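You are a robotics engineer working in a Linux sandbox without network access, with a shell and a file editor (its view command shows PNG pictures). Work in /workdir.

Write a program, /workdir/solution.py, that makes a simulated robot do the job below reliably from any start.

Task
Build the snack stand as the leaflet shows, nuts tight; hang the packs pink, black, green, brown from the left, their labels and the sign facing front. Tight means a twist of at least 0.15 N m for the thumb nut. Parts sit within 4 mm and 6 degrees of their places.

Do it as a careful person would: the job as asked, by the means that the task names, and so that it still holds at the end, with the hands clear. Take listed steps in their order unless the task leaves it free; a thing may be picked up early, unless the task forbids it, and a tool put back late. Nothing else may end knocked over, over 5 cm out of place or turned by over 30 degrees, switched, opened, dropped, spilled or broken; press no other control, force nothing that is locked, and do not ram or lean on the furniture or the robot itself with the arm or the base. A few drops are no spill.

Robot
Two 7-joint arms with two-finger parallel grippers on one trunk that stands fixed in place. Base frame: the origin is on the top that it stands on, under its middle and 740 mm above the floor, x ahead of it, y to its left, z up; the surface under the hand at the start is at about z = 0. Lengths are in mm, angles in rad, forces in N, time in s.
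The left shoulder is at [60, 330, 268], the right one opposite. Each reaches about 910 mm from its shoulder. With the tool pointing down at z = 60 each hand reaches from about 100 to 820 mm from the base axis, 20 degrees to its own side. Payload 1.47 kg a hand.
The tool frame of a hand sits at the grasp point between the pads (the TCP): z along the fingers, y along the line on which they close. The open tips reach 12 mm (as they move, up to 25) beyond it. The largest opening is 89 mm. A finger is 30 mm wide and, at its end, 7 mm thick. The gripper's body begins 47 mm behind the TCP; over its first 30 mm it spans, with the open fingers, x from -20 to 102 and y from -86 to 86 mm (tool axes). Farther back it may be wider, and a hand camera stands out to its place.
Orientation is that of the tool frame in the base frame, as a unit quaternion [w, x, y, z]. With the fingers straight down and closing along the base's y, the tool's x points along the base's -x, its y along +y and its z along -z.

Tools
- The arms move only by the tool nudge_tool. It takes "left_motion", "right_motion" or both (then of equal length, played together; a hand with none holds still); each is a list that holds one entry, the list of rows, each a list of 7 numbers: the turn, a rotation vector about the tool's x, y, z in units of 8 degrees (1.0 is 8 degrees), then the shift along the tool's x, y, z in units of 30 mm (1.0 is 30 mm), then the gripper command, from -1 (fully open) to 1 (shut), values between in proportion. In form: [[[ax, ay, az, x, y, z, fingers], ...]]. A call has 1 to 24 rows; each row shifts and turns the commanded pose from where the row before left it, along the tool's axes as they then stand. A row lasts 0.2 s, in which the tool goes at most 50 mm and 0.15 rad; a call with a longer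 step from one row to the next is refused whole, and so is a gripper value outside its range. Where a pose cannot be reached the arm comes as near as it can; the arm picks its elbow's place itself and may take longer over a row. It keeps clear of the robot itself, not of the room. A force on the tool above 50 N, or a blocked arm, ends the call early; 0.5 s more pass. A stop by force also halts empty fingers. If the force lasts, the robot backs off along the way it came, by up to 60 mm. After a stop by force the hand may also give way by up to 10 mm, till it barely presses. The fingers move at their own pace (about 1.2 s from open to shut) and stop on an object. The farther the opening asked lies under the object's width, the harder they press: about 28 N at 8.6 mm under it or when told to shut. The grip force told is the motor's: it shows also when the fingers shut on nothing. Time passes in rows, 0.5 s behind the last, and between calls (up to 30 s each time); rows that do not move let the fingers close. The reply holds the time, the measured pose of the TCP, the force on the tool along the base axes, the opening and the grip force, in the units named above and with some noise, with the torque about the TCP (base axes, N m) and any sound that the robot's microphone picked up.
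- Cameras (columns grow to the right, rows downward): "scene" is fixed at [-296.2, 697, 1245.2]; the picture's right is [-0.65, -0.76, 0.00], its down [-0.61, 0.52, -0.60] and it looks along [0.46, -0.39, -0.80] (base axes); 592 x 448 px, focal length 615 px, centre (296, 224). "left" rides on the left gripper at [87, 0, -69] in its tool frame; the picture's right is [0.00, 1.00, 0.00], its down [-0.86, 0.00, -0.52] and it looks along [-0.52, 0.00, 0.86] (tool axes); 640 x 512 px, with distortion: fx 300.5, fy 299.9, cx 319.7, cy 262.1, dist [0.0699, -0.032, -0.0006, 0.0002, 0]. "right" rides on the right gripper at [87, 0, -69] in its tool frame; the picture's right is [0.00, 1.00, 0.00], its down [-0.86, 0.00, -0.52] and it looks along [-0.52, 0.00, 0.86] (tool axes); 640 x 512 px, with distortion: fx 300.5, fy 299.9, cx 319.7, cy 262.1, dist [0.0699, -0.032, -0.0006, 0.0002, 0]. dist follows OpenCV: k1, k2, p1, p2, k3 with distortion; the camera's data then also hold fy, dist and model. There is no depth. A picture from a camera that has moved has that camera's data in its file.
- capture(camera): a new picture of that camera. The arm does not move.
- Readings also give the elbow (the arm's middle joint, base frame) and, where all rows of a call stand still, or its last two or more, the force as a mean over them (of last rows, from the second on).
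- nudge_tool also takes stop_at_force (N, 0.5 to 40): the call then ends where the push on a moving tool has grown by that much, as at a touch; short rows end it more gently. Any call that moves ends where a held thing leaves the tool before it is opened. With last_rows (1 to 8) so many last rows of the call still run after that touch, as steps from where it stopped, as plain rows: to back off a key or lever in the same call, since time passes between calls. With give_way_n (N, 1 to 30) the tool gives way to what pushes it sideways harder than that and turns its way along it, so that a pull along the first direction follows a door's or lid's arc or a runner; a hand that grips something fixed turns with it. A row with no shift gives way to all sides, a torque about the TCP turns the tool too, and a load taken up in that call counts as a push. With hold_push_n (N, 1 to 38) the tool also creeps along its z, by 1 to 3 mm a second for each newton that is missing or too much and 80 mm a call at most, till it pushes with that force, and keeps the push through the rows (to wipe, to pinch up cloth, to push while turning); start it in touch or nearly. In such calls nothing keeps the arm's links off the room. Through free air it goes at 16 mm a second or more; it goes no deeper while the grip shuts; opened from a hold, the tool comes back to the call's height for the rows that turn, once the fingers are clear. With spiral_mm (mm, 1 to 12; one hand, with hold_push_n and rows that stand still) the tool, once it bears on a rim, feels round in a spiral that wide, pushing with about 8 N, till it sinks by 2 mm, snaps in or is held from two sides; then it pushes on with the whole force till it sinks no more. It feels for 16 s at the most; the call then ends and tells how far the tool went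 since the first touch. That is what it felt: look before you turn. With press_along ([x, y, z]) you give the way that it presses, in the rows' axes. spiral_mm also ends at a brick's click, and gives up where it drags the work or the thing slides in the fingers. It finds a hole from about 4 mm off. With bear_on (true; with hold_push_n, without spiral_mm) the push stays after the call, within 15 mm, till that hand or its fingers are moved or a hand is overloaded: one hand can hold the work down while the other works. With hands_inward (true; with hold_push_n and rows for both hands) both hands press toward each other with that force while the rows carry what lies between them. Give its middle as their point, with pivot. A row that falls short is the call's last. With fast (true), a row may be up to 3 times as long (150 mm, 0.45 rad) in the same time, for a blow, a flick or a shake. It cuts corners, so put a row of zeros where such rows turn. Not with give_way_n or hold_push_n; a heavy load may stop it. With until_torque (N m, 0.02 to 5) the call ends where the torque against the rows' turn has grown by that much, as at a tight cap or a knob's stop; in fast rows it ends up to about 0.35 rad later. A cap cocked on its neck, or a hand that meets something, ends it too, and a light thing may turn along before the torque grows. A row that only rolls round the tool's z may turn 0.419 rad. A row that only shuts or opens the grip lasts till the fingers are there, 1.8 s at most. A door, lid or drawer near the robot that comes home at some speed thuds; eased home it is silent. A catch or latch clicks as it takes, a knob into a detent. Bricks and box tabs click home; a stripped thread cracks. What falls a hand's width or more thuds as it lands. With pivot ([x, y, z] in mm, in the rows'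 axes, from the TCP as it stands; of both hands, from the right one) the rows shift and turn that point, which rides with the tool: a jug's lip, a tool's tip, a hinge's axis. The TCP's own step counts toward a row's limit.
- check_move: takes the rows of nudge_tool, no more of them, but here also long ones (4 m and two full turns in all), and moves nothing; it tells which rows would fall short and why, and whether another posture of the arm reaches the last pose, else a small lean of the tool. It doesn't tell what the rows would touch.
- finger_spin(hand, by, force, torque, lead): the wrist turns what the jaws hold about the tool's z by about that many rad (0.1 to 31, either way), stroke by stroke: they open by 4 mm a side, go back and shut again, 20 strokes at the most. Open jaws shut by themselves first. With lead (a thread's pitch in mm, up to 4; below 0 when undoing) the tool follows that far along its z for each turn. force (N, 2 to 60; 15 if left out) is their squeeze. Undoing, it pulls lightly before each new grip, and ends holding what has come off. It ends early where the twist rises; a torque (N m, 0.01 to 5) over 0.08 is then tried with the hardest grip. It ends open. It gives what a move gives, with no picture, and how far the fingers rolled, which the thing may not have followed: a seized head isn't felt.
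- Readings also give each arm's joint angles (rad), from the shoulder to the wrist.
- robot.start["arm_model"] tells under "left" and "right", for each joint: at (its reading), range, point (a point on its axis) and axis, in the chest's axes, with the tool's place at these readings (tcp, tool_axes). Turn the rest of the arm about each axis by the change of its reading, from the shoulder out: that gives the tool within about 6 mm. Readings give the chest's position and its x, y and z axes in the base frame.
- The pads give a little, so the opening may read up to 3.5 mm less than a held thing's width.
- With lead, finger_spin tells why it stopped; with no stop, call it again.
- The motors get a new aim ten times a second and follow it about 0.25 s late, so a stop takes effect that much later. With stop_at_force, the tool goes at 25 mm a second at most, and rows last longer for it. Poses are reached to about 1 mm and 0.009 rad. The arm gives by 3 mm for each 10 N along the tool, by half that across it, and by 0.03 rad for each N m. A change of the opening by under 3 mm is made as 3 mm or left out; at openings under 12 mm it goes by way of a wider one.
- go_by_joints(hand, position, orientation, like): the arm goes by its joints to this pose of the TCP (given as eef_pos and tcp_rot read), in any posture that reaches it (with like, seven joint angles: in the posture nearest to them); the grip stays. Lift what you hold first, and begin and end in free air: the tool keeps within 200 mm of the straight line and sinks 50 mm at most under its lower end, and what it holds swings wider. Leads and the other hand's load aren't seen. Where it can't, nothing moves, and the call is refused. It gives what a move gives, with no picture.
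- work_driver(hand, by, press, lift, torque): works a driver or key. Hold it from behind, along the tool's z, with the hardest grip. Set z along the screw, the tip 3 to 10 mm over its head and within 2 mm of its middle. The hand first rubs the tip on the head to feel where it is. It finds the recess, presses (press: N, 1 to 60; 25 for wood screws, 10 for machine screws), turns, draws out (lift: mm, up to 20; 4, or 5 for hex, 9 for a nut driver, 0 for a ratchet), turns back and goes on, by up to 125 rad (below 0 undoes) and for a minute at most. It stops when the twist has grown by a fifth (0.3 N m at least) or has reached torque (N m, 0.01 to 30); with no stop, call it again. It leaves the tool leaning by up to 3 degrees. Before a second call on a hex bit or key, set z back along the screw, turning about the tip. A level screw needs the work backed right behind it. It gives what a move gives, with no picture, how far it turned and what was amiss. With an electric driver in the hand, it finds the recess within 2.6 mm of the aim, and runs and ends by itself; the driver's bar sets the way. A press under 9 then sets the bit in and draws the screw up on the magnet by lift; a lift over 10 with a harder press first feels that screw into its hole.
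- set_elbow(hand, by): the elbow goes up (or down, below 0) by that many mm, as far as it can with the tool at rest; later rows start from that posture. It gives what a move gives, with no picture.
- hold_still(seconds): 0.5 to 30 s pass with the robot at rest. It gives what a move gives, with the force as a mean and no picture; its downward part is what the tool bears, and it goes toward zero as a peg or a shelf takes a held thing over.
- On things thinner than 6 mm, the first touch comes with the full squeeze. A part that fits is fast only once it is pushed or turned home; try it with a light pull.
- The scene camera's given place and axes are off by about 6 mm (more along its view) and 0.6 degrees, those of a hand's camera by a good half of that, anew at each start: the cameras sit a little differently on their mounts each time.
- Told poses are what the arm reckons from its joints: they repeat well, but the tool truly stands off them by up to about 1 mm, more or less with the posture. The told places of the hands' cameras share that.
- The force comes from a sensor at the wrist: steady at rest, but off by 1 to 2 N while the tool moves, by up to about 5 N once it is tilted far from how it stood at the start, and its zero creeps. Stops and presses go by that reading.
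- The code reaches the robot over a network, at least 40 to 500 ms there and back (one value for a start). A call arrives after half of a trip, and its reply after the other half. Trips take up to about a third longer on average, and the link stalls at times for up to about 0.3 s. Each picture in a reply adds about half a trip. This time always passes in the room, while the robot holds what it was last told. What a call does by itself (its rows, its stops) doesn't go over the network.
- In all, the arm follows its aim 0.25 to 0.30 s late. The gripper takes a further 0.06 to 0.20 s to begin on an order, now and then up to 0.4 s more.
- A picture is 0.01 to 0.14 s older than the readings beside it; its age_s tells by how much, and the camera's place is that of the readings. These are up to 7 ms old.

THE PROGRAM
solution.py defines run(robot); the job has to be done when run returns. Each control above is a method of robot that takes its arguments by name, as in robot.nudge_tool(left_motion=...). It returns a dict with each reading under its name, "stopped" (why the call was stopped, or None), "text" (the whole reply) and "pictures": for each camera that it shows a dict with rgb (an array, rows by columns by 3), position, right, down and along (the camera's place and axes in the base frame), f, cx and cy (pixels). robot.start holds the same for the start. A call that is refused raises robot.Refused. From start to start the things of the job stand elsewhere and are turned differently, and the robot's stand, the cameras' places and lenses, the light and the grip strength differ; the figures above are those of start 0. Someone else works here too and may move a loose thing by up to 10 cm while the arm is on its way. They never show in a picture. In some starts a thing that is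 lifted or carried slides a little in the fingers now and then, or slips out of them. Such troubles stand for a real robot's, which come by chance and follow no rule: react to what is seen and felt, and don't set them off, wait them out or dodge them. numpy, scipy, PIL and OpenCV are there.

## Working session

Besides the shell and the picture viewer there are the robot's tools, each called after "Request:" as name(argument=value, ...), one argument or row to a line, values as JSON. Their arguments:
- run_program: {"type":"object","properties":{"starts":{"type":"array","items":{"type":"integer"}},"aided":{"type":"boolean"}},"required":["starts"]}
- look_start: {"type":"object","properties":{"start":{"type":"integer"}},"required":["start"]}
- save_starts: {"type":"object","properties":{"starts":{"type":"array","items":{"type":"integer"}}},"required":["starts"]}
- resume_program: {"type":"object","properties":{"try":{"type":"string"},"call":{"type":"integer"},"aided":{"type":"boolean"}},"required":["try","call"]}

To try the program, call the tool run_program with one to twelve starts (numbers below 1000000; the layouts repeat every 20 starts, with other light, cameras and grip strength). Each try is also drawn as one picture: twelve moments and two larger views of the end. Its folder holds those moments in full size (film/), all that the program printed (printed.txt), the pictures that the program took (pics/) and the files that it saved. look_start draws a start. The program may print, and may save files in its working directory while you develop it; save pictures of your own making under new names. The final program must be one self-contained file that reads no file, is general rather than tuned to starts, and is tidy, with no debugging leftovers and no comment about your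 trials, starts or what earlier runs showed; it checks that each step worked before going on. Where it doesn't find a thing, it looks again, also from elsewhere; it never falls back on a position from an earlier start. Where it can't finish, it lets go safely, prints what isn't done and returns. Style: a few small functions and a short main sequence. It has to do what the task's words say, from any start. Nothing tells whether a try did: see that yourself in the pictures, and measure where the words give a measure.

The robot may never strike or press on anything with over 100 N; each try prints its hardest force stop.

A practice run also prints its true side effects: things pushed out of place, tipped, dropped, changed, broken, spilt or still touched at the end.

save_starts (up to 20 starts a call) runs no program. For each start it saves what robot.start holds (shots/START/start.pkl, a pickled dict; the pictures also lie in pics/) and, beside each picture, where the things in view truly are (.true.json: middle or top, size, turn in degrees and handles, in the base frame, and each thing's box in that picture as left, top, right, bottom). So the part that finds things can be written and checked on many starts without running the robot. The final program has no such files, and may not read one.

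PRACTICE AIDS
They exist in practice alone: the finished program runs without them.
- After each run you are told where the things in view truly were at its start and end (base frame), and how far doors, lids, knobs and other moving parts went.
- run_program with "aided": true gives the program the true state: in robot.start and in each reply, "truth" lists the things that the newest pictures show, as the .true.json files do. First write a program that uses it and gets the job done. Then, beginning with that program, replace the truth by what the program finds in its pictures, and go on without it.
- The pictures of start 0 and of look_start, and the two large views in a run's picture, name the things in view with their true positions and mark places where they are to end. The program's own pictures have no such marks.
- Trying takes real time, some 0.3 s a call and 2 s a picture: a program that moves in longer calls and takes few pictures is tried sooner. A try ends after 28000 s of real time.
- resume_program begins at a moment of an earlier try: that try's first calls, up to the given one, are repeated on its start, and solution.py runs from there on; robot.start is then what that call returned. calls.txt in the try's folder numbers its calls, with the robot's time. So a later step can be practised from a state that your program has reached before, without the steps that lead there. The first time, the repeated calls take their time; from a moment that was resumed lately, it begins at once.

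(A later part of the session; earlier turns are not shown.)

```bash
cd /workdir && cat src/d_arm.py src/e_fit.py src/f_parts.py
```

```text
# ---------------------------------------------------------------- moving the arms

class Failed(Exception):
    """A step did not work out."""


class Arm:
    """One arm with its gripper and its camera."""

    def __init__(self, robot, side, reading, room):
        self.robot, self.side, self.reading, self.room = robot, side, reading, room
        self.chain = Chain(reading["arm_model"][side], frame(np.array(reading["chest axes"]).T, reading["chest position"]))
        self.aim, self.asked = self.pose, self.width
        self.mount, self.other, self.narrowest = MOUNT, None, -np.inf

    @property
    def pose(self):
        w, x, y, z = self.reading[self.side + "_tcp_rot"]
        return frame(Rotation.from_quat([x, y, z, w]).as_matrix(), self.reading[self.side + "_eef_pos"])

    @property
    def here(self):
        """The pose as measured in place and as asked in turn: the wrist's small error of turn outlasts straight moves."""
        return frame(self.aim[:3, :3], self.pose[:3, 3])

    @property
    def joints(self):
        return np.array(self.reading[self.side + "_joint angles"])

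    @property
    def width(self):
        return self.reading[self.side + "_grip_width"]

    @property
    def force(self):
        return np.array(self.reading[self.side + "_ft_force"])

    @property
    def torque(self):
        return np.array(self.reading[self.side + "_wrist_torque"])

    def call(self, control, **arguments):
        """Runs a control of the robot and tells why it stopped, if it did."""
        self.reading.update(getattr(self.robot, control)(**arguments))
        return self.reading["stopped"]

    def feel(self):
        """Notices when the hand has lost what it held."""
        if self.width < self.narrowest:
            self.narrowest = -np.inf
            for thing in (thing for thing in self.room if self in thing.grips):
                thing.rest = thing.pose
                del thing.grips[self]
            raise Failed(f"it slipped from the {self.side} hand")

    def capture(self):
        screens = [(thing, thing.pose, thing.solids) for thing in self.room if thing.pose is not None and thing.shape[0][0]]
        screens.append((None, self.other.pose, finger_solids(self.other.width)))
        data = self.robot.capture(camera=self.side)["pictures"][self.side]
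        return Picture(data, self.pose[:3, 3], self.width, self.mount, screens)

    def move(self, pose, step=30.0, **options):
        return move({self: pose}, step, **options)

    def grip(self, opening):
        """Sets the opening of the empty hand."""
        before = self.asked
        play({self: [(self.aim, opening)]})
        if self.width > opening + 5:
            play({self: [(self.aim, before)]})
            raise Failed(f"something is between the {self.side} fingers")

    def balls(self):
        """The hand and what it holds, in the tool frame."""
        return np.vstack([placed(thing.grips[self], thing.balls()) for thing in self.room if self in thing.grips]
                         + [hand_balls(self.width)])

    def gaps(self, joints):
        """The clearance of each posture to the room, the other arm and the arm's own column and shoulder."""
        balls = self.chain.balls(joints, self.balls())
        other = self.other.chain.balls(self.other.joints[None], self.other.balls())[0]
        other = other[(other[:, 3] > 5) | (np.arange(len(other)) % 5 == 0)]
        housing = norm(balls[:, WRIST:, :3] - balls[:, :1, :3]) - balls[:, WRIST:, 3] - balls[:, :1, 3] - 16
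        return np.min([clearance(self.room, balls[:, 1:]).min(1), housing.min(1), apart(balls[:, WRIST:], self.chain.column),
                       apart(balls, np.vstack([other + (0, 0, 0, 15), self.other.chain.column]))], 0)

    def choices(self, pose, then=(), least_slack=0.04):
        """Postures for the pose, best first, from which the straight moves to the next poses work too."""
        start = joints = self.chain.postures(pose)
        if not len(start):
            return start
        good, slack = self.gaps(start) > 3, self.chain.slack(start)
        for before, after in zip((pose, *then), then):
            for point in between(before, after, stages(before, after, 30.0)):
                joints, reached = self.chain.solve(point, joints)
                slack, good = np.minimum(slack, self.chain.slack(joints)), good & reached
            good &= clearance(self.room, self.chain.balls(joints, np.zeros((0, 4)))[:, 1:]).min(1) > 3
        cost = (np.abs(start[:, 2]) + 0.3 * np.abs(start[:, 4]) + 0.25 * np.abs(start - self.joints).sum(1)
                + 8 * np.maximum(0, 0.3 - slack))
        order = np.argsort(cost)
        return start[order[(good & (slack > least_slack))[order]]]

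    def is_clear(self, start, end, margin, upright):
        """Whether the straight way in joint space is free, and keeps the tool's lean where that is asked."""
        way = np.linspace(start, end, int(np.abs(end - start).max() / 0.05) + 3)
        tools = self.chain.forward(way)[0]
        leans = np.degrees(np.arccos(np.clip(-tools[:, 2, 2], -1, 1)))
        if upright and leans.max() > leans[[0, -1]].max() + 20:
            return False
        from_ends = np.minimum(norm(tools[:, :3, 3] - tools[0, :3, 3]), norm(tools[:, :3, 3] - tools[-1, :3, 3]))
        needed = np.minimum(margin, self.gaps(way[[0, -1]]).min() - 1.5 + 0.15 * from_ends)
        return all((self.gaps(way[k::4]) >= needed[k::4]).all() for k in (2, 0, 1, 3) if k < len(way))

    def raised(self, joints):
        """Some free postures like this one with the hand higher."""
        pose, found = self.chain.forward(joints[None])[0][0], []
        for height in range(60, 301, 60):
            (joints,), (reached,) = self.chain.solve(shift(z=height) @ pose, [joints])
            if not reached or self.chain.slack(joints) < 0.02:
                break
            found += [joints] if self.gaps(joints[None])[0] > 5 else []
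        return found

    def route(self, goal, margin, upright):
        """Postures that lead to the goal through free air, or None. Ways are grown from both ends till two of them meet."""
        def clear(start, end):
            return self.is_clear(start, end, margin, upright)

        outward = [[self.joints]] + [[self.joints, up] for up in self.raised(self.joints) if clear(self.joints, up)]
        inward = [[goal]] + [[up, goal] for up in self.raised(goal) if clear(up, goal)]
        for i, j in sorted(np.ndindex(len(outward), len(inward)), key=sum):
            if clear(outward[i][-1], inward[j][0]):
                return outward[i][1:] + inward[j]
        dice = np.random.default_rng(0)
        for spread in np.linspace(0.2, 1, 200):
            first, last = (ways[dice.integers(len(ways))] for ways in (outward, inward))
            via = first[-1] + dice.uniform() * (last[0] - first[-1])
            pose = frame(at=dice.normal(0, 110 * spread, 3)) @ self.chain.forward(via[None])[0][0]
            (via,), (reached,) = self.chain.solve(pose, [via + dice.normal(0, 0.4 * spread, 7)])
            if reached and self.chain.slack(via) > 0.1 and self.gaps(via[None])[0] > margin:
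                there, onward = clear(first[-1], via), clear(via, last[0])
                if there and onward:
                    return first[1:] + [via] + last
                outward += [first + [via]] * there
                inward += [[via] + last] * onward
        return None

    def swing(self, goal, pose=None):
        """Goes to a posture by the joints, in legs short enough for the robot to accept them."""
        start = self.joints
        tools, span = self.chain.forward(np.linspace(start, goal, 9))[0], np.abs(goal - start).max()
        bulge = tools[:, :3, 3] - np.linspace(tools[0, :3, 3], tools[-1, :3, 3], 9)
        if pose is None and span < 0.03:
            return
        if norm(bulge).max() < 130 and tools[:, 2, 3].min() > tools[[0, -1], 2, 3].min() - 30:
            end = tools[-1] if pose is None else pose
            x, y, z, w = map(float, Rotation.from_matrix(end[:3, :3]).as_quat())
            try:
                stopped = self.call("go_by_joints", hand=self.side, position=end[:3, 3].tolist(),
                                    orientation=[w, x, y, z], like=goal.tolist())
            except self.robot.Refused:
                if span < 0.25:
                    raise
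            else:
                self.aim = self.pose if stopped else end
                if stopped:
                    raise Failed(stopped)
                return self.feel()
        self.swing((start + goal) / 2)
        self.swing(goal, pose)

    def travel(self, pose, then=(), upright=False):
        """Goes to the pose through free air, in a posture that suits the moves after it. Tells whether it could."""
        for goal in self.choices(pose, then)[:5]:
            legs = self.route(goal, 15.0, upright)
            if legs:
                try:
                    for leg in legs[:-1]:
                        self.swing(leg)
                    self.swing(goal, pose)
                    return True
                except self.robot.Refused:
                    continue
        return False


def nearest_on(way, pose):
    """The pose on a way of straight pieces that is nearest to this one."""
    found = []
    for start, end in zip(way, way[1:]):
        piece, got = (np.r_[other[:3, 3] - start[:3, 3], untwist(inv(start) @ other)[3:]] for other in (end, pose))
        piece *= np.clip(piece @ got / max(piece @ piece, 1e-6), 0 if found else -20, 1)
        found.append((norm(got - piece), frame(at=piece[:3]) @ start @ twist(np.r_[0, 0, 0, piece[3:]])))
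    return min(found, key=lambda entry: entry[0])[1]


def play(motions, **options):
    """Plays each arm's (pose, opening) steps as rows, together. Tells why they stopped, where the options ask for a stop."""
    leader = next(iter(motions))
    for first in range(0, len(motions[leader]), 24):
        ways, rows = {}, {}
        for arm, steps in motions.items():
            poses, openings = zip(*steps[first:first + 24])
            ways[arm], arm.asked = (arm.aim, *poses), openings[-1]
            changes = np.array([untwist(inv(before) @ after) for before, after in zip(ways[arm], poses)])
            fingers = 1 - np.array(openings) / 44.5
            rows[arm.side + "_motion"] = [np.c_[changes[:, 3:] / 8, changes[:, :3] / 30, fingers].tolist()]
        stopped = leader.call("nudge_tool", **rows, **options)
        for arm, way in ways.items():
            arm.aim = nearest_on(way, arm.pose) if stopped else way[-1]
            off = untwist(inv(arm.aim) @ arm.pose)
            if norm(off[:3]) > 2.5 + 0.5 * norm(arm.force) or norm(off[3:]) > 1.5 + 3 * norm(arm.torque):
                note("re-based", off)
                arm.aim = arm.pose
        for arm in ways:
            arm.feel()
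        if stopped and not options:
            raise Failed(stopped)
        if stopped:
            return stopped
    return None


def move(goals, step=30.0, **options):
    """Moves hands straight to their goals, together."""
    count = max(stages(arm.aim, goal, step) for arm, goal in goals.items())
    return play({arm: [(pose, arm.asked) for pose in between(arm.aim, goal, count)] for arm, goal in goals.items()}, **options)


def viewing(target, distance, yaw, lean=0.0, above=15.0):
    """The tool pose whose camera sees the target clear of the fingers, along a ray that leans so far from the plumb."""
    pose = pointing((0, 0, 0), yaw, 31.1 - above - lean)
    ray = flat((0, 0, 0), yaw)[:3, :3] @ (np.sin(np.radians(lean)), 0, -np.cos(np.radians(lean)))
    return frame(pose[:3, :3], np.asarray(target) - distance * ray - apply(pose, MOUNT[:3, 3]))


# ---------------------------------------------------------------- finding things in pictures

PAINTS = {  # the tint that falls at its outline; its ranges of red / green, blue / green and brightness (the table: 1)
    "red": ((2, -4, 2), (2.3, 30), (0.5, 2.2), (0.15, 1.2)),
    "pink": ((2.5, -5, 2.5), (1.9, 3.3), (1.05, 1.6), (0.35, 1.1)),
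    "green": ((-2, 4, -3), (0.2, 0.7), (0.1, 0.6), (0.25, 1.0)),
    "brown": ((0, -1.5, -2.5), (1.35, 1.85), (0.45, 0.75), (0.25, 0.56)),
    "black": ((-1.5, -1.5, -1.5), (0.85, 1.3), (0.72, 1.2), (0.0, 0.33)),
    "dark": ((-1.5, -1.5, -1.5), (0.85, 1.25), (0.75, 1.2), (0.0, 0.6)),
    "teak": ((4, -1, -3), (1.33, 1.7), (0.52, 0.82), (0.5, 1.2)),
    "pine": ((3, 0, -3), (1.12, 1.32), (0.55, 0.85), (0.6, 1.8)),
    "orange": ((3, -1, -4), (1.45, 2.0), (0.1, 0.52), (0.45, 1.4)),
    "white": ((0, 0, 3), (0.9, 1.1), (0.88, 1.1), (1.28, 3.0)),
    "light": ((1, 1, 1),),
    "any": (None,),
}


def mask_of(picture, paint):
    """Two layers: the pixels of that paint, and those that the fingers and the fitted parts leave free."""
    if paint not in picture.masks:
        smooth = cv2.GaussianBlur(picture.even, (0, 0), 0.8) + 0.01
        values = (smooth[..., 0] / smooth[..., 1], smooth[..., 2] / smooth[..., 1], smooth.mean(2))
        mask = np.all([(low < value) & (value < high) for value, (low, high) in zip(values, PAINTS[paint][1:])], 0)
        free = cv2.copyMakeBorder(np.ones(np.subtract(mask.shape, 2), np.uint8), 1, 1, 1, 1, cv2.BORDER_CONSTANT)
        covers = [apply(picture.tool, solid.corners) for solid in finger_solids(picture.opening)[1:]]
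        covers += [apply(pose, solid.corners) for thing, pose, solids in picture.screens if thing and thing.fitted
                   for solid in solids if apply(inv(picture.pose) @ pose, solid.corners)[:, 2].min() > 50]
        for corners in covers:
            hull = cv2.convexHull(picture.pixels(corners).round().astype(np.int32))
            cv2.fillConvexPoly(free, hull, 0)
            cv2.polylines(free, [hull], True, 0, 5)
        picture.masks[paint] = np.dstack([mask * free, free]).astype(np.float32)
    return picture.masks[paint]


TABLE = np.dstack(np.meshgrid(np.arange(60.0, 680, 2), np.arange(-700.0, 700, 2), indexing="ij"))


def blobs(pictures, paint, heights, lengths, share=0.52):
    """Poses on the table, y along the length, where that share of the pictures has a patch of the paint at such a height.

    Small things may touch each other, so their overlong patches give several poses."""
    plan, small = np.zeros(TABLE.shape[:2], np.uint8), lengths[0] < 40
    for height in heights:
        points = np.dstack([TABLE, np.full(TABLE.shape[:2], height)])
        votes = sum((sample(mask_of(picture, paint), picture.pixels(points)) for picture in pictures), 0 * TABLE)
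        plan |= votes[..., 0] > np.maximum(share * votes[..., 1], 0.8)
    plan, found = cv2.morphologyEx(plan, cv2.MORPH_CLOSE, np.ones((3, 3) if small else (9, 9))), []
    for contour in cv2.findContours(plan, cv2.RETR_EXTERNAL, cv2.CHAIN_APPROX_NONE)[0]:
        (x, y), size, angle = cv2.minAreaRect(TABLE[contour[:, 0, 1], contour[:, 0, 0]].astype(np.float32))
        if lengths[0] < max(size) < lengths[1] * (2.5 if small else 1):
            middle, more = flat((x, y, 0), (angle + 90 * (size[0] > size[1]) + 90) % 180 - 90), int(max(size) / lengths[1])
            found += [middle @ shift(y=k * (max(size) / 2 - 12) / max(more, 1)) for k in range(-more, more + 1)]
    return found


def visible_outline(thing, pose, picture, spacing):
    """For each paint of the thing, the points of its outline (own frame) that show, and their normals in the picture."""
    eye = apply(inv(pose), picture.pose[:3, 3])
    spacing *= max(min(norm(solid.corners - eye).min() for solid in thing.solids), 80) / picture.focal[0]
    for paint, solids in (entry for entry in thing.shape if entry[0]):
        points, outward = (np.vstack(column) for column in zip(*(solid.outline(eye, spacing) for solid in solids)))
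        beside, far = points + outward * norm(points - eye)[:, None] / picture.focal[0], norm(points - eye)
        world, pixels = apply(pose, beside), picture.pixels(apply(pose, points))
        rays = unit(world - picture.pose[:3, 3])
        shows = (rays @ picture.pose[:3, 2] > 0.58) & (np.abs(pixels - (320, 256)) < (312, 248)).all(1)
        for solid in thing.solids:
            shows &= solid.entry(eye, beside) > (1e6 if solid in solids else 1 - 2.5 / far)
        for owner, place, screens in picture.screens if shows.any() else ():
            back = inv(place)
            start = apply(back, picture.pose[:3, 3])
            for solid in () if owner and owner.name == thing.name else screens:
                way = place[:3, :3] @ (solid.middle - start)
                if (rays @ way).max() ** 2 > way @ way - solid.radius ** 2:
                    shows &= solid.entry(start, apply(back, world)) > 1 - 2 / far
        if shows.any():
            along = unit(picture.pixels(apply(pose, points + np.cross(outward, unit(points - eye)))) - pixels)
            across = picture.pixels(world) - pixels
            yield paint, points[shows], unit(across - along * (across * along).sum(1, keepdims=True))[shows]


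def fit(thing, prior, pictures, slack, about=np.eye(4), reaches=(6, 4, 2.5, 2), spacing=3.0):
    """The pose near the prior whose outline matches the pictures, and the share of the outline that is then found.

    slack tells how far the prior may be off (mm, degrees), along and about the axes of a frame on the thing."""
    def changed(six):
        return prior @ about @ twist(six) @ inv(about)

    change, score = np.zeros(7), 0.0
    firmness = np.diag(1 / np.r_[slack, 0.3] ** 2)
    for reach in reaches:
        pose, slopes, gaps, weights = changed(change), [], [], []
        nearby = [changed(change + 0.05 * step) for step in np.eye(7)[:6]]
        for picture in pictures:
            for paint, points, normals in visible_outline(thing, pose, picture, spacing):
                pixels = picture.pixels(apply(pose, points))
                offsets, steps = find_edges(picture.even, pixels, normals, reach, PAINTS[paint][0])
                moved = picture.pixels([apply(other, points) for other in nearby])
                slopes.append(np.c_[((moved - pixels) * normals).sum(2).T / 0.05, np.ones(len(points))])
                gaps.append(offsets + slopes[-1][:, :6] @ change[:6])
                weights.append(np.clip((steps - 0.15) / 0.6, 0, 1))
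        if sum(map(len, gaps)) < 8:
            return prior, 0.0
        slopes, gaps, weights = np.vstack(slopes), np.concatenate(gaps), np.concatenate(weights)
        for scale in np.array([1, 0.6, 0.4, 0.3, 0.3]) * reach:
            trust = weights / (1 + ((gaps - slopes @ change) / scale) ** 2) ** 2
            change = np.linalg.solve((slopes.T * trust) @ slopes + firmness, slopes.T @ (trust * gaps))
        score = (weights * np.exp(-0.5 * (gaps - slopes @ change) ** 2)).sum() / (len(gaps) + 8)
    return changed(change), score


def best_fit(thing, guesses, pictures, slack, about=np.eye(4)):
    """The best of the fits that begin at the guesses."""
    rough = [fit(thing, guess, pictures, slack, about, (10, 6, 3), 6.0) for guess in guesses]
    fine = [fit(thing, pose, pictures, slack, about) for pose, _ in sorted(rough, key=lambda found: -found[1])[:4]]
    return max(fine + [(np.eye(4), 0.0)], key=lambda found: found[1])


# ---------------------------------------------------------------- the parts (x to the back, y to the left, z up)

SOCKETS = [shift(22.5, y, 36) for y in (190, -190)]
HOLES = [shift(0, y, 0) for y in (190, -190)]
NOTCHES = [shift(0, y, 2.7) for y in (129, 43, -43, -129)]
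SLOT = shift(20.55, 0, 8)
POST_STANDS = [shift(0, y, 4) for y in (32, -32)]

SOCKET = [("any", [disc(0, 0, 0, 13)]), ("dark", [disc(0, 0, 0.1, 8.1)])]
BASE = [("teak", [box(-55, 55, -215, 215, 0, 22)]), ("dark", mirrored(disc(22.5, 190, 36, 8.1)))]
BOARD = [("pine", [box(-246, 21, -65, 65, 0, 4), box(-21, 21, -65, 65, 4, 30), box(-67, -61, -60, 60, 4, 30),
                   box(-142, -136, -60, 60, 4, 30)])]
STUD = joined(rod((0, 0, 172), (0, 0, 190.5), 3), disc(0, 0, 193, 2.1))
POST = [("any", [rod((0, 0, 0), (0, 0, 172), 8), STUD]), ("any", [disc(0, 0, 172.1, 8)])]
RAIL_BLOCKS = [box(-2.9, 2.9, -34, 34, 0, 28)] + mirrored(
    box(-2.9, 2.9, 52, 120, 0, 28), box(-2.9, 2.9, 138, 170, 0, 28), box(-13.8, 13.8, 170, 205.8, 0, 8),
    box(15.4, 25.7, 148, 166, 0, 30), box(2.9, 15.4, 148, 166, 0, 8))
RAIL = [("white", [box(-2.9, 2.9, -170, 170, 0, 22), *RAIL_BLOCKS]), ("light", [lid(block) for block in RAIL_BLOCKS]),
        ("dark", mirrored(disc(0, 190, 8.1, 3.4)))]
SIGN = [("orange", [box(-2, 2, -161, 161, 0, 90)])]
NUT = [("dark", [rod((0, 0, 0), (0, 0, 12), 12.8)]), ("black", [disc(0, 0, 12.1, 3), disc(0, 0, -0.1, 3)])]
OVERTURNED = shift(z=12) @ turn(X, 180)
CHEEK = joined(box(3.7, 7.3, -8.3, 8.3, 3, 19.3), box(5.6, 7.3, -8.3, 8.3, 0, 19.3))
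PRONG = [rod((-7.3, 0, 7.9), (-41, 0, 7.9), 1.4, 10), rod((-41, 0, 7.9), (-50, 0, 14.2), 1.4, 10)]
HOOK = [("red", [box(-7.3, 7.3, -8.3, 8.3, 19.3, 30.6)] + mirrored(CHEEK, flip=(-1, 1, 1))), ("any", PRONG)]
LEAFLET = [("white", [box(0, 3, -210, 210, 0, 297)])]
WALLS = [(None, [box(-200, 900, -900, 900, -100, 0), box(680, 900, -900, 900, 0, 1200), box(430, 900, -900, 900, 730, 1200),
                 box(-65, 60, -55, 55, 0, 130), box(-60, 40, -35, 35, 0, 800), box(-80, 160, -70, 70, 760, 1100)])]


def pack_shape(paint):
    """A pack, from the middle of the hole in its header."""
    return [(paint, [box(-1.5, 1.5, -37.7, 37.7, -21, 11.5)]), ("any", [rod((-0.1, 0, 0), (0.1, 0, 0), 6.7)]),
            (None, [joined(box(-1, 1, -37, 37, -133, -23), box(-17, 17, -30, 30, -125, -60))])]
```

```bash
cd /workdir && cat src/g_find.py src/h_hands.py
```

```text
# ---------------------------------------------------------------- finding the parts

LEVEL = (15, 15, 0.03, 0.01, 0.01, 5)
AROUND = (-90, 90, 0, 180, -135, 135, -45, 45)
ANY_OPENING = np.vstack([hand_balls(opening) for opening in (0, 30, 60, 89)])
BOTH_WAYS = (np.eye(4), turn(Z, 180))
HOOK_LIES = [turn(Z, yaw) @ shift(z=height) @ lie @ shift(z=-15.3) for yaw in range(0, 360, 30) for lie, height in (
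    (np.eye(4), 15.3), (turn(X, 90), 8.3), (turn(X, -90), 8.3), (turn(Y, 90), 7.3), (turn(X, 180), 15.3))]
ON_RIM = shift(z=12.8) @ turn(Y, 90) @ shift(z=-6)
AT_EDGES = [flat((x, 58 * side, 0), -90 * side) @ ON_RIM for x in (0, 10, -10) for side in (1, -1)]
NUT_LIES = [lie @ turn(Z, spin) for lie in (np.eye(4), OVERTURNED, *AT_EDGES) for spin in range(0, 360, 20)]
OVERVIEWS = {"left": (((320, 170), 20), ((330, 280), 130), ((330, 290), -90)),
             "right": (((330, -60), 0), ((330, -280), -90), ((350, -220), 180))}


class Part(Thing):
    """A thing to look for: at which heights and how long its paint shows, and the ways in which it may lie there."""

    def __init__(self, name, shape, heights=(), lengths=(0, 0), ways=(), slack=LEVEL, grasps=()):
        super().__init__(name, shape)
        self.heights, self.lengths, self.ways, self.slack = heights, lengths, ways, slack
        self.grasps, self.origin, self.goal, self.misses, self.score = grasps, None, None, [], 0.0
        corners = np.vstack([solid.corners for solid in shape[0][1]])
        self.core = (corners.min(0) + corners.max(0)) / 2

    @property
    def middle(self):
        return apply(self.pose, self.core)

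    def spots(self, pictures, share=0.52):
        return blobs(pictures, self.shape[0][0], self.heights, self.lengths, share)

    def spot(self, pictures):
        """Takes its pose from the pictures, if they show it, and tells whether they do."""
        for share in (0.52, 0.3):
            guesses = [spot @ way for spot in self.spots(pictures, share) for way in self.ways]
            pose, score = best_fit(self, guesses, pictures, self.slack)
            note(self.name, "spot", len(guesses), pose, score)
            if score > 0.48:
                rivals = [pose @ inv(self.ways[0]) @ way for way in self.ways[:2]]
                self.rest, _ = best_fit(self, rivals, pictures, self.slack)
                return True
        return False

    def check(self, pictures, slack, about=np.eye(4)):
        """Refines its pose from the pictures, which have to show it where it was."""
        pose, score = fit(self, self.rest, pictures, slack, about, (10, 6, 4, 2.5, 2))
        note(self.name, "check", pose, score, untwist(inv(self.rest) @ pose))
        if score < 0.42:
            raise Failed(f"the {self.name} is not where it was")
        self.rest = pose


def wall_foot(picture):
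    """The y, on the safe side, at which the table's tint gives way to that of the wall on the right."""
    ys = np.arange(-500.0, -800, -3)
    pixels = picture.pixels([[(x, y, 0) for y in ys] for x in range(300, 660, 5)])
    red, _, blue = sample(picture.even + 0.01, pixels).T
    warmth, free = red / blue, sample(mask_of(picture, "white"), pixels).T[1]
    votes = ((warmth[4:] - warmth[:-4] > 0.08) * free[4:] * free[:-4]).sum(1)
    return ys[2 + np.convolve(votes, np.ones(3), "same").argmax()] + 14 if votes.max() > 10 else -530.0


def look(arm, target, distance=230.0, lean=25.0, yaws=AROUND, count=2):
    """Pictures of the target from different sides; from farther off and lower down where the arm can't get so near."""
    taken = {}
    for (farther, lower_down), yaw in itertools.product(((0, 0), (60, 15)), yaws):
        pose = viewing(target, distance + farther, yaw, lean + lower_down)
        if len(taken) < count and all(abs(wrap(yaw - other)) > 80 for other in taken) \
                and clearance(arm.room, placed(pose, ANY_OPENING)).min() > 8 and arm.travel(pose):
            taken[yaw] = arm.capture()
    return list(taken.values())


def park(*arms):
    """Takes arms out of the way. One that is hemmed in waits for the other."""
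    def parked(arm):
        side = np.sign(arm.chain.points[0][1])
        pose = pointing((160, 330 * side, 600), -120 * side)
        return norm((arm.aim - pose)[:3, 3]) < 10 or arm.travel(pose)

    for arm in arms:
        if not (parked(arm) or arm.other.asked > 0 and parked(arm.other) and parked(arm)):
            raise Failed(f"the {arm.side} arm finds no free way back")


def overview(arm, turned=0.0):
    """Pictures of the arm's half of the table. The first ones also tell how the camera sits on the hand."""
    arm.grip(89)
    pictures = [picture for (x, y), yaw in OVERVIEWS[arm.side] for picture in look(
        arm, (x, y, 0), 470, 0, yaw + turned + np.array([0, 30, -30, 60, -60]), 1)]
    if arm.mount is MOUNT and len(pictures) > 1:
        arm.grip(14)
        arm.mount = calibrate([pictures[-1], arm.capture()], pictures)
        arm.grip(89)
    park(arm)
    return pictures


# ---------------------------------------------------------------- taking, carrying and letting go

IN_HAND = np.array([1.5, 0.4, 1.5, 1.0, 3, 1.0])
SPARE = 10.0


def grasp_at(point, width, yaw=0.0, pitch=0.0):
    """The tool pose that has the middle of its fingertips at the point, when the jaws are that far apart."""
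    return pointing(point, yaw, pitch) @ shift(z=-tip_reach(width))


def pinches(height, face, width, yaws, pitches, spared=()):
    """Ways to pinch a part about a height on its z, by a face (half width, half height): cost, width and the tool's pose."""
    patch = np.array(list(itertools.product(np.linspace(-face[0], face[0], 9), [0], np.linspace(-face[1], face[1], 9))))
    found = []
    for pitch, aside, depth in itertools.product(pitches, range(-12, 13, 3), np.arange(-4.5, 10, 1.5)):
        pad = pointing((0, 0, 0), 0, pitch) @ shift(aside, 0, depth)
        x, _, z = apply(inv(pad), patch).T
        share = np.mean((np.abs(x) < 14) & (z < 0))
        if share > 0.25 and all(abs(x) > 19 or z > 3 for x, _, z in (apply(inv(pad), (0, 0, up - height)) for up in spared)):
            tool = pad @ shift(z=-tip_reach(width))
            found += [(1 / share + abs(aside) / 10, width, flat(height * Z, yaw) @ tool) for yaw in yaws]
    return found


def leaning(tools):
    """For each tool pose, a cost for its lean; infinite where that is too much."""
    lean = np.degrees(np.arccos(np.clip(-tools[:, 2, 2], -1, 1)))
    return np.where((lean < 57) & (np.abs(tools[:, 2, 1]) < 0.55), lean / 12, np.inf)


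def crowding(arm, part, tools, widths):
    """For each tool pose at a part, a cost for its lean and the open hand's lack of room; infinite where it won't do."""
    others, costs = [thing for thing in arm.room if thing is not part and thing.name != "clutter"], leaning(tools)
    hands = {width: hand_balls(width + SPARE) for width in set(widths)}
    balls = np.array([placed(tool, hands[width]) for tool, width in zip(tools, widths)])
    costs[apart(balls, np.vstack([arm.chain.column, arm.other.chain.column])) < 4] = np.inf
    for height in (-0.5, 5, 12, 25, 45, 70):
        left = np.isfinite(costs)
        if left.any():
            gaps = clearance(others, balls[left] + (0, 0, height, 0)).min(1)
            costs[left] += np.where(gaps > 0.9, 0.1 * np.maximum(0, 5 - gaps) ** 2 * (height > 0), np.inf)
    return costs


def approach(pose):
    """The poses by which a hand comes to a grasp: high over it, just short of it, and there."""
    return shift(z=max(45, 98 - pose[2, 3])) @ pose, shift(z=25) @ pose, pose


def plan_grasp(arm, part, goals, skew=0.0, rise=0.0, lead=np.eye(4)):
    """A good grasp with which the arm can bring the part to one of the goals: the grasp, its width and that goal.

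    With skew the hand comes turned by so many degrees, and the jaws set the part square.
    The part has to rise by so much as it is taken, and the lead, a pose in the goal's frame, has to be in reach too."""
    def reaches(tool, rise=0.0):
        key, (high, *rest) = tuple(np.round(tool[:3] / (0.1, 0.1, 0.1, 60)).flat), approach(tool)
        if key not in hopeless and not len(arm.choices(high, rest + [shift(z=rise) @ tool], 0.06)):
            hopeless.add(key)
        return key not in hopeless

    costs, widths, grasps = map(np.array, zip(*part.grasps))
    tools, hopeless = part.rest @ grasps @ turn(Z, skew), set()
    costs += sum(6 * (norm(((tools - missed) / (1, 1, 1, 30)).reshape(-1, 16)) < 1) for missed in part.misses)
    usable = np.isfinite(leaning(tools) + np.min([leaning(goal @ grasps) for goal in goals], 0))
    order = np.flatnonzero(usable)[np.argsort((costs + leaning(tools))[usable])]
    for batch in (order[first:first + 300] for first in range(0, len(order), 300)):
        totals = costs[batch] + crowding(arm, part, tools[batch], widths[batch])
        for k in filter(lambda k: reaches(tools[k], rise), batch[np.argsort(totals)[:np.isfinite(totals).sum()]]):
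            ends = crowding(arm, part, np.array(goals) @ grasps[k], [widths[k]] * len(goals))
            for j in np.argsort(ends, kind="stable")[:np.isfinite(ends).sum()]:
                if reaches(goals[j] @ grasps[k]) and reaches(goals[j] @ lead @ grasps[k]):
                    return grasps[k], widths[k], goals[j]
    return None


def take(part, grasps, width, opening, slack, later=()):
    """Grips the part with each of these hands at its grasp (in the part's frame), after a last look from above."""
    part.rest, seen = part.pose, {}
    for arm, grasp in grasps.items():
        arm.grip(opening)
        high, *rest = approach(part.rest @ grasp)
        if not arm.travel(high, rest + [part.rest @ change @ grasp for change in later]):
            part.misses.append(rest[-1])
            raise Failed(f"the {arm.side} hand can't reach the {part.name}")
    for arm, grasp in grasps.items():
        part.check([arm.capture()], slack, frame(part.rest[:3, :3].T, part.core))
        seen[arm] = approach(part.rest @ grasp)
    if not any(move({arm: poses[k] for arm, poses in seen.items()}, step, stop_at_force=6) for k, step in ((1, 5), (2, 3))):
        play({arm: [(arm.aim, 0)] for arm in grasps})
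        if all(-2 < arm.width - width < 2 for arm in grasps):
            part.origin = part.origin if part.grips else part.rest
            for arm, grasp in grasps.items():
                part.grips[arm], arm.narrowest = inv(grasp), width - 2
            return
        play({arm: [(arm.aim, opening)] for arm in grasps})
    part.misses += [poses[2] for poses in seen.values()]
    move({arm: poses[0] for arm, poses in seen.items()}, 12)
    raise Failed(f"the {part.name} was missed")


def carry(part, goal, step=20.0, **options):
    """Moves the hands that hold the part so that it goes straight to the goal."""
    start, part.fitted = part.pose, False
    count = max(stages(arm.aim, goal @ inv(start) @ arm.aim, step, step / 5) for arm in part.grips)
    return play({arm: [(pose @ inv(start) @ arm.aim, arm.asked) for pose in between(start, goal, count)]
                 for arm in part.grips}, **options)


def bring(part, goals, *then):
    """Takes a part in one hand through free air to the first of the goals that works; the moves after it are in its frame."""
    (arm, grip), = part.grips.items()
    if not any(arm.travel(goal @ inv(grip), [goal @ change @ inv(grip) for change in then], upright=True) for goal in goals):
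        raise Failed(f"there is no free way for the {part.name}")


def actual(part, arm=None):
    """Where a held part is, by the measured place of (one of) its hands."""
    arm = arm or next(iter(part.grips))
    return arm.here @ part.grips[arm]


def regard(arm, part, pictures=None):
    """Measures how the part sits in the hand, also where it has slid. Gives the pictures."""
    pictures, about, held = pictures or [arm.capture()], inv(part.grips[arm]), actual(part, arm)
    pose, score = fit(part, held, pictures, IN_HAND, about, (5, 3, 2, 2))
    note(part.name, "in hand", pose, score, untwist(inv(held @ about) @ pose @ about))
    if score < 0.7:
        slid = [held @ about @ twist((x, 0, z, 0, angle, 0)) @ inv(about)
                for x in (-5, 0, 5) for z in (-4, 0, 4, 8, 12) for angle in (-12, 0, 12)]
        near, fair = fit(part, held, pictures, 2 * IN_HAND, about)
        far, best = best_fit(part, slid, pictures, 2 * IN_HAND, about)
        note(part.name, "slid?", far, fair, best, untwist(inv(held @ about) @ far @ about))
        if max(fair, best) > score + 0.15:
            pose = far if best > fair + 0.08 else near
    part.grips[arm] = inv(arm.here) @ pose
    return pictures


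def regard_together(part):
    """Measures a long part in two hands; where these disagree, from the pose that suits both. Gives each hand's pictures."""
    held, views = actual(part), {arm: regard(arm, part) for arm in part.grips}
    if norm(np.subtract(*(actual(part, arm)[:3, 3] for arm in views))) > 7:
        pose, _ = best_fit(part, dither(held, 0, 8, 9), sum(views.values(), []), (2, 5, 0.5, 0.3, 2, 1))
        note(part.name, "together", pose, _)
        for arm, pictures in views.items():
            part.grips[arm] = inv(arm.here) @ pose
            regard(arm, part, pictures)
    return views


def lower(part, goal, force):
    """Lowers a held part to the goal, or till it bears with that force. Tells how far over the goal it then is."""
    end = shift(z=-0.55 * force) @ goal
    carry(part, end, np.clip(norm((end - part.pose)[:3, 3]) / 23, 1, 5), stop_at_force=force)
    return actual(part)[2, 3] - goal[2, 3]


def feel_height(part, rest):
    """Lowers a part onto something where it would have that pose at rest. The touch tells how deep it sits in the hand."""
    (arm, _), = part.grips.items()
    error = lower(part, shift(z=-4) @ rest, 3) - 4
    note("felt", error)
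    part.grips[arm] = inv(arm.here) @ shift(z=-error) @ actual(part)


def enter(part, goals, depth):
    """Tries one goal after the other, each that deep in an opening, till the part goes in. Gives the one that worked."""
    for goal in goals:
        carry(part, shift(z=max(depth + 2, (part.pose - goal)[2, 3])) @ goal)
        left = lower(part, goal, 3.5)
        note("enter", left)
        if left < depth / 2:
            return goal
        carry(part, shift(z=3) @ part.pose)
    raise Failed(f"the {part.name} doesn't go in")


def press_home(part, seat, force):
    left = lower(part, seat, force)
    note("home", left)
    if abs(left) > 4.5:
        raise Failed(f"the {part.name} doesn't go home")


def dither(goal, x, y, count=13):
    """Poses to try in turn: the goal, then others by steps of x and y along its axes."""
    steps = itertools.product(range(-4, 5) if x else [0], range(-4, 5) if y else [0])
    return [goal @ shift(i * x, j * y) for i, j in sorted(steps, key=norm)[:count]]


def let_go(part, opening, away=60.0):
    """Opens the hands that hold the part and raises them."""
    hands, part.rest, part.grips = list(part.grips), actual(part), {}
    for arm in hands:
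        arm.narrowest = -np.inf
    play({arm: [(arm.aim, opening)] for arm in hands})
    move({arm: shift(z=away) @ arm.aim for arm in hands}, 12)


def verify(part, seat, arms, slack, limits=(3, 3, 3, 6, 6, 6)):
    """Checks that pictures show the part at its seat, if need be from other sides. Seen near it, it counts as fitted."""
    for attempt in range(3):
        part.rest, part.fitted, yaws = seat, False, np.array(AROUND) + 30 * attempt
        pictures = look(arms[0], part.middle, 280, 45, yaws) if attempt else [arm.capture() for arm in arms]
        with contextlib.suppress(Failed):
            part.check(pictures, slack)
            part.fitted = True
            if (np.abs(untwist(inv(seat) @ part.rest)) < limits).all():
                return
    raise Failed(f"the {part.name} doesn't sit as it should")
```

```bash
cd /workdir && cat src/i_job.py src/k_main.py
```

```text
# ---------------------------------------------------------------- the job

STANDING = (2.5, 1.5, 0.3, 0.05, 0.5, 0.4)
POST_GRASPS = [(abs(wrap(yaw)) / 200, 16.0, grasp_at((0, 0, 143), 16, yaw, pitch) @ shift(z=-back)) for yaw in range(0, 360, 30)
               for pitch, back in ((0, 0), (-15, 0), (15, 0), (-30, 0), (-45, 0), (-45, 5))]
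NUT_GRASPS = pinches(6, (3.5, 5.5), 25.6, range(0, 360, 20), range(-36, 37, 12)) + [
    (4.0, 25.6, grasp_at(6 * Z, 25.6, yaw, pitch * side) @ shift(aside * side, 0, depth))  # to its rim, and from there
    for yaw in range(0, 360, 20) for side in (1, -1) for pitch, aside, depth in ((135, -12, 1.5), (45, 0, -0.7))]
HOOK_GRASPS = (pinches(24, (7, 6.5), 16.6, (0, 180), range(-135, 136, 15))
               + pinches(23, (8, 7.5), 14.6, (90, -90), range(-135, 136, 15), [7.9]))
HOOK_WAYS = [shift(z=2 + 3 * (lie[2, 2] > 0.5)) @ lie for lie in HOOK_LIES]
NUT_WAYS = dither(shift(z=2), 7, 7, 9) + [flat(2 * Z, yaw) @ ON_RIM for yaw in range(0, 180, 30)]
PACK_WAYS = [flat(136.5 * Z, yaw) for yaw in range(-45, 46, 15)]
PACK_GRASPS = [(0.5 + side / 2 + (7 - depth) / 2, 3.0,
                shift(0, 25 * side, -depth) @ turn(X, -lean * side) @ grasp_at((0, 0, 0), 3, yaw))
               for side in (1, -1) for lean in range(0, 41, 5) for yaw in (90, -90) for depth in (7, 3, -1)]


class Job:
    """The two arms and all that stands around them."""

    def __init__(self, robot):
        self.base = Part("base", BASE, [20], (380, 470), BOTH_WAYS)
        self.board = Part("parts board", BOARD, [4], (240, 320), [way @ turn(Z, 90) @ shift(112) for way in BOTH_WAYS])
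        self.rail = Part("rail", RAIL, [30], (360, 470), [shift(0, y, 14) @ way for y in (0, -20, 20) for way in BOTH_WAYS])
        self.sign = Part("sign", SIGN, [85], (250, 440), dither(shift(z=5), 0, 15, 7), (15, 15, 0.1, 0.01, 3, 5))
        self.leaflet = Part("leaflet", LEAFLET, [10], (400, 650), [shift(x, y, 6) @ turn(Y, 30) for x in (-95, -70)
                                                                   for y in (-60, -40, -20, 0)], (20, 20, 1, 1, 2, 3))
        self.posts = [Part("post", POST, grasps=POST_GRASPS) for _ in SOCKETS]
        self.nuts = [Part("thumb nut", NUT, [12], (16, 40), NUT_WAYS, (6, 6, 3, 8, 8, 1), NUT_GRASPS) for _ in HOLES]
        self.hooks = [Part("hook", HOOK, [10, 20, 30], (8, 38), HOOK_WAYS, (8, 8, 8, 15, 15, 15), HOOK_GRASPS)
                      for _ in NOTCHES]
        self.packs = [Part(paint + " pack", pack_shape(paint), [143], (55, 100), PACK_WAYS, (8, 8, 1, 1, 1, 8), PACK_GRASPS)
                      for paint in ("pink", "black", "green", "brown")]
        self.side_wall = Thing("side wall", [(None, [box(-500, 900, -400, 0, 0, 1200)])])
        self.clutter = Thing("clutter", [(None, [box(130, 680, -700, 700, -300, 0)])], shift(z=202))
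        self.walls = Thing("walls", WALLS, np.eye(4))
        self.room = [self.walls, self.side_wall, self.clutter, self.base, self.board, self.rail, self.sign,
                     self.leaflet, *self.posts, *self.nuts, *self.hooks, *self.packs]
        self.parts = [*self.posts, self.rail, *self.nuts, *self.hooks, *self.packs, self.sign]
        self.letdowns, self.surveys, self.troubles, reading = [], 0, (Failed, robot.Refused), dict(robot.start)
        self.left, self.right = self.arms = [Arm(robot, side, reading, self.room) for side in ("left", "right")]
        self.left.other, self.right.other = self.right, self.left
        self.side_wall.rest = shift(y=wall_foot(Picture(reading["pictures"]["right"], self.right.pose[:3, 3], 89, MOUNT)))


def lettering(sign, pictures):
    """How strongly print shows on the sign's front, in the picture that has the best view of it."""
    row, found = apply(sign.rest, [[(-2, y, z) for z in range(52, 75, 3)] for y in range(-90, 91)]), []
    for picture in pictures:
        pixels = picture.pixels(row)
        if apply(inv(sign.rest), picture.pose[:3, 3])[0] < -50 and sample(mask_of(picture, "orange"), pixels)[..., 1].all():
            bright = sample(picture.even, pixels).mean((1, 2))
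            found.append(np.std(bright[5:] - bright[:-5]) / bright.mean())
    return max(found, default=np.inf)


def search(parts, views):
    """Takes one set of pictures after the other till each of the parts has a place. Gives the last set."""
    for pictures in views:
        parts = [part for part in parts if not part.fitted and not part.spot(pictures) and part.rest is None]
        if not parts:
            return pictures
    raise Failed(f"the {parts[0].name} is not to be seen")


def table_views(job):
    for _ in range(4):
        job.surveys += 1
        yield overview(job.left, 25 * job.surveys - 25) + overview(job.right, 25 * job.surveys - 25)


def tray_views(job, pictures):
    """Close pictures of the packs, wherever the wide ones show their paints."""
    for turned in (0, 20, -20, 45):
        spots = [spot[:3, 3] for pack in job.packs if not pack.fitted for spot in pack.spots(pictures)
                 if spot[1, 3] < job.base.rest[1, 3] - 230]
        if spots:
            middle = np.mean(spots, 0) + 130 * Z
            yield look(job.right, middle, 280 + turned, 40, turned + np.array([180, 0, 150, 30, -150, -30]))
        pictures = overview(job.right, turned + 15)
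        yield pictures


def survey(job):
    """Finds the parts on the table. What is already built goes with the base."""
    before, sign, job.clutter.rest = job.base.rest, job.sign.rest, shift(z=202)
    pictures = search((job.base, job.board, job.rail, job.sign, job.leaflet), table_views(job))
    if lettering(job.sign, pictures) < 0.06 if sign is None else sign[:3, 0] @ job.sign.rest[:3, 0] < 0:
        job.sign.rest = job.sign.rest @ turn(Z, 180)
    if before is not None and norm((job.base.rest - before)[:3, 3]) > 5:
        for part in (part for part in job.parts if part.fitted):
            part.rest = job.base.rest @ inv(before) @ part.rest
    for post, stand in zip(job.posts, POST_STANDS):
        post.rest = post.rest if post.fitted else job.board.rest @ stand
    round_up(job, pictures)
    if not job.packs[-1].fitted:
        search(job.packs, tray_views(job, pictures[-3:]))
        park(job.right)
    job.clutter.rest = shift(z=58)


# ---------------------------------------------------------------- posts, rail and sign

def set_post(job, post, place):
    arm, socket = job.left, Part("socket", SOCKET)
    socket.rest = job.base.rest @ place
    if not post.grips:
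        post.check(look(arm, apply(post.rest, (0, 0, 170)), 200, 25, (-90, 0, 90)), (2, 2, 0.5, 1, 1, 0.1))
        goals = [flat(socket.rest[:3, 3] + 15 * Z, yaw) for yaw in sorted(range(-180, 180, 30), key=abs)]
        if not (plan := plan_grasp(arm, post, goals)):
            raise Failed("there is no room to grasp the post")
        grasp, width, post.goal = plan
        take(post, {arm: grasp}, width, 32, (1, 1, 0.3, 0.5, 0.5, 0.1))
        carry(post, shift(z=70) @ post.pose, 8)
    bring(post, [shift(z=30) @ post.goal @ turn(Z, yaw) for yaw in (0, -30, 30)], shift(z=-75))
    carry(post, shift(z=-30) @ post.pose, 5, stop_at_force=5)
    socket.check(regard(arm, post), (3, 3, 0.1, 0.1, 0.1, 0.1))
    goal = enter(post, dither(flat(socket.rest[:3, 3] - 7 * Z, yaw_of(post.pose)), 0.8, 0.8), 7)
    press_home(post, shift(z=-23) @ goal, 8)
    let_go(post, 30)
    verify(post, flat(socket.rest[:3, 3] - 30 * Z), [arm], (1, 1, 1, 0.5, 0.5, 0.1), (4, 4, 3, 3, 3, 9))


def lift_long(job, part, seat, height, width):
    """Takes the rail or the sign in both hands, the right way round, and holds it just behind and over its seat."""
    sides = np.sign(seat[1, 1]) * np.array([1, -1])
    grasps = {arm: grasp_at((0, 95 * side, height), width, -90 * side) for arm, side in zip(job.arms, sides)}
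    aside, slack = seat @ shift(32, 0, 34), (3, 3, 0.3, 0.03, 2, 1)
    if not part.grips:
        raised = shift(z=215 - part.rest[2, 3]) @ part.rest
        if part.rest[1, 1] * seat[1, 1] > 0:
            take(part, grasps, width, 14, slack, [inv(part.rest) @ pose for pose in (raised, aside)])
        else:
            take(part, {job.left: grasps[job.left]}, width, 14, slack, [inv(part.rest) @ raised])
        carry(part, shift(z=32) @ part.pose, 4)
        carry(part, shift(z=215 - part.pose[2, 3]) @ part.pose)
    if len(part.grips) == 1:
        free = next(arm for arm in job.arms if arm not in part.grips)
        park(free)
        meeting = shift(30, 0, 30) @ aside
        bring(part, [meeting], inv(meeting) @ seat)
        regard(free.other, part, [free.other.capture()] + look(free, part.middle, 300, 45, (0, 180, 30, -30, 150, -150), 1))
        park(free)
        carry(part, meeting)
        take(part, {free: grasps[free]}, width, 14, slack, [inv(meeting) @ seat])
    carry(part, shift(z=max(0, (aside - part.pose)[2, 3])) @ part.pose)
    carry(part, aside)


def bridge(job, part, seat, half, depth, marks, step):
    """Lowers a long part by that depth into a seat at each of its ends, the left one first. Gives its pose there.

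    For each hand, a mark is a part that shows where the seat is, the seat's point on it and how far that part may be off."""
    def spanning(left, right, at, side):
        along = unit(left - right) * facing
        back = unit(np.cross(along, Z))
        return frame(np.c_[back, along, np.cross(back, along)], at - side * facing * half * along)

    def near(point, x, y):
        return [pose[:3, 3] for pose in dither(frame(seat[:3, :3], point), x, y, 21)]

    facing, views, rims = np.sign(seat[1, 1]), regard_together(part), []
    for arm, (mark, point, slack) in zip(job.arms, marks):
        mark.check(views[arm], slack)
        rims.append(apply(mark.rest, point))
    for k, (arm, side) in enumerate(zip(job.arms, (1, -1))):
        end = (0, side * facing * half, 0)
        rims[k] = np.r_[(rims[k] + apply(actual(part), end) - apply(actual(part, arm), end))[:2], seat[2, 3] + depth]
    (left, right), inward = rims, 0 if step[1] else 3
    note("rims", left, right, norm(left - right))
    slanted = [spanning(left, right + 9 * Z, end - 7 * Z, 1) @ shift(y=-inward * facing) for end in near(left, *step)]
    goal = enter(part, slanted, 7)
    left = apply(goal, (0, facing * half, -9))
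    goal = enter(part, [spanning(left, end - 7 * Z, end - 7 * Z, -1) for end in near(right, step[0], 1.0)], 7)
    seat = flat(np.r_[goal[:2, 3], seat[2, 3]], yaw_of(goal))
    carry(part, shift(z=depth - 16) @ seat, 2, stop_at_force=8)
    press_home(part, seat, 8)
    return seat


def set_rail(job, rail):
    seat = job.base.rest @ shift(22.5, 0, 178)
    lift_long(job, rail, seat, 16.5, 5.8)
    posts = sorted(job.posts, key=lambda post: -post.rest[1, 3])
    marks = [(post, (0, 0, 193), (1.5, 1.5, 0.2, 0.7, 0.7, 0.1)) for post in posts]
    seat = bridge(job, rail, seat, 190, 21, marks, (1.2, 1.2))
    let_go(rail, 20)
    verify(rail, seat, job.arms, (2, 2, 2, 0.5, 2, 0.5), (4, 4, 3, 1, 6, 2))


def set_sign(job, sign):
    """Sets the sign in the clips, leaning on their backs. Once there it stays: the loose stand would come up with it."""
    seat = job.rail.rest @ SLOT
    if sign.grips or norm((sign.rest - seat)[:3, 3]) > 20:
        park(*(arm for arm in job.arms if not sign.grips))
        lift_long(job, sign, seat, 72, 4)
        ends = [apply(SLOT, (0, 161 * side * np.sign(seat[1, 1]), 22)) for side in (1, -1)]
        seat = bridge(job, sign, seat, 161, 22, [(job.rail, end, STANDING) for end in ends], (0.6, 0))
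        carry(sign, sign.pose @ turn(Y, 3), 2, stop_at_force=4)
        let_go(sign, 20)
    verify(sign, seat @ turn(Y, 1.5), job.arms, (0.2, 1, 0.2, 0.03, 2, 0.05), (4, 4, 3, 1, 6, 2))


# ---------------------------------------------------------------- the main sequence

def draw_back(arm):
    """Frees a hand that has no proper hold. What is still caught in its fingers is first lowered till it bears."""
    if arm.asked == 0:
        if arm.width > 1.5:
            arm.move(shift(z=min(0, 30 - arm.aim[2, 3])) @ arm.aim, 4, stop_at_force=3)
        arm.narrowest = -np.inf
        arm.grip(max(14, arm.width + SPARE))
    if arm.aim[2, 3] < 400:
        arm.move(shift(z=60) @ arm.aim, 5, stop_at_force=10)


def put_back(part):
    """Takes a held part back to where it came from."""
    if len(part.grips) > 1 and part.origin[:3, 0] @ part.pose[:3, 0] < 0:
        part.origin = part.origin @ turn(Z, 180)
    above = shift(z=60) @ part.origin
    if len(part.grips) > 1:
        carry(part, shift(z=max(0, (part.pose - above)[2, 3])) @ above)
    else:
        bring(part, [above], inv(above) @ part.origin)
    for arm in part.grips:
        regard(arm, part)
    carry(part, above)
    with contextlib.suppress(Failed):
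        enter(part, dither(part.origin, 1, 0, 7), 7)
    lower(part, part.origin, 3)
    let_go(part, max(14, max(arm.width for arm in part.grips) + SPARE))


def recover(job, part, keep):
    """After a mishap: backs the hands off and, unless the part stays in hand, looks where things are now."""
    for arm in job.arms:
        if arm not in part.grips:
            draw_back(arm)
    if part.grips:
        carry(part, shift(z=45) @ part.pose, 4, stop_at_force=12)
    if part.grips and not keep:
        put_back(part)
    if not part.grips:
        park(*job.arms)
        survey(job)


def persist(job, step, part, *arguments):
    """Does a step, and tries it again after a mishap."""
    for attempt in range(6):
        try:
            if attempt:
                recover(job, part, keep=attempt % 3 > 0)
            elif not job.surveys:
                survey(job)
            return step(job, part, *arguments)
        except job.troubles as trouble:
            print(f"{part.name}: {trouble}")
    raise Failed(f"the {part.name} could not be fitted")


def steps(job):
    yield from ((set_post, post, socket) for post, socket in zip(job.posts, SOCKETS))
    yield set_rail, job.rail
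    yield from ((set_nut, nut, hole) for nut, hole in zip(job.nuts, HOLES))
    yield from ((tighten, nut, hole) for nut, hole in zip(job.nuts, HOLES))
    yield from ((set_hook, hook, notch) for hook, notch in zip(job.hooks, NOTCHES))
    yield from ((set_pack, *trio) for trio in zip(job.packs, job.hooks, NOTCHES))
    yield set_sign, job.sign


def withdraw(job):
    """Sets down what a hand still holds, and takes the hands away."""
    for part in (part for part in job.parts if part.grips):
        with contextlib.suppress(*job.troubles):
            put_back(part)
    for arm in job.arms:
        with contextlib.suppress(*job.troubles):
            draw_back(arm)
            park(arm)


def run(robot):
    job = Job(robot)
    to_do = list(steps(job))
    try:
        while to_do:
            persist(job, *to_do[0])
            del to_do[0]
    except Exception as trouble:
        print(f"Stopped: {trouble}. Not done:", ", ".join(f"{step.__name__} ({part.name})" for step, part, *_ in to_do))
    withdraw(job)
```

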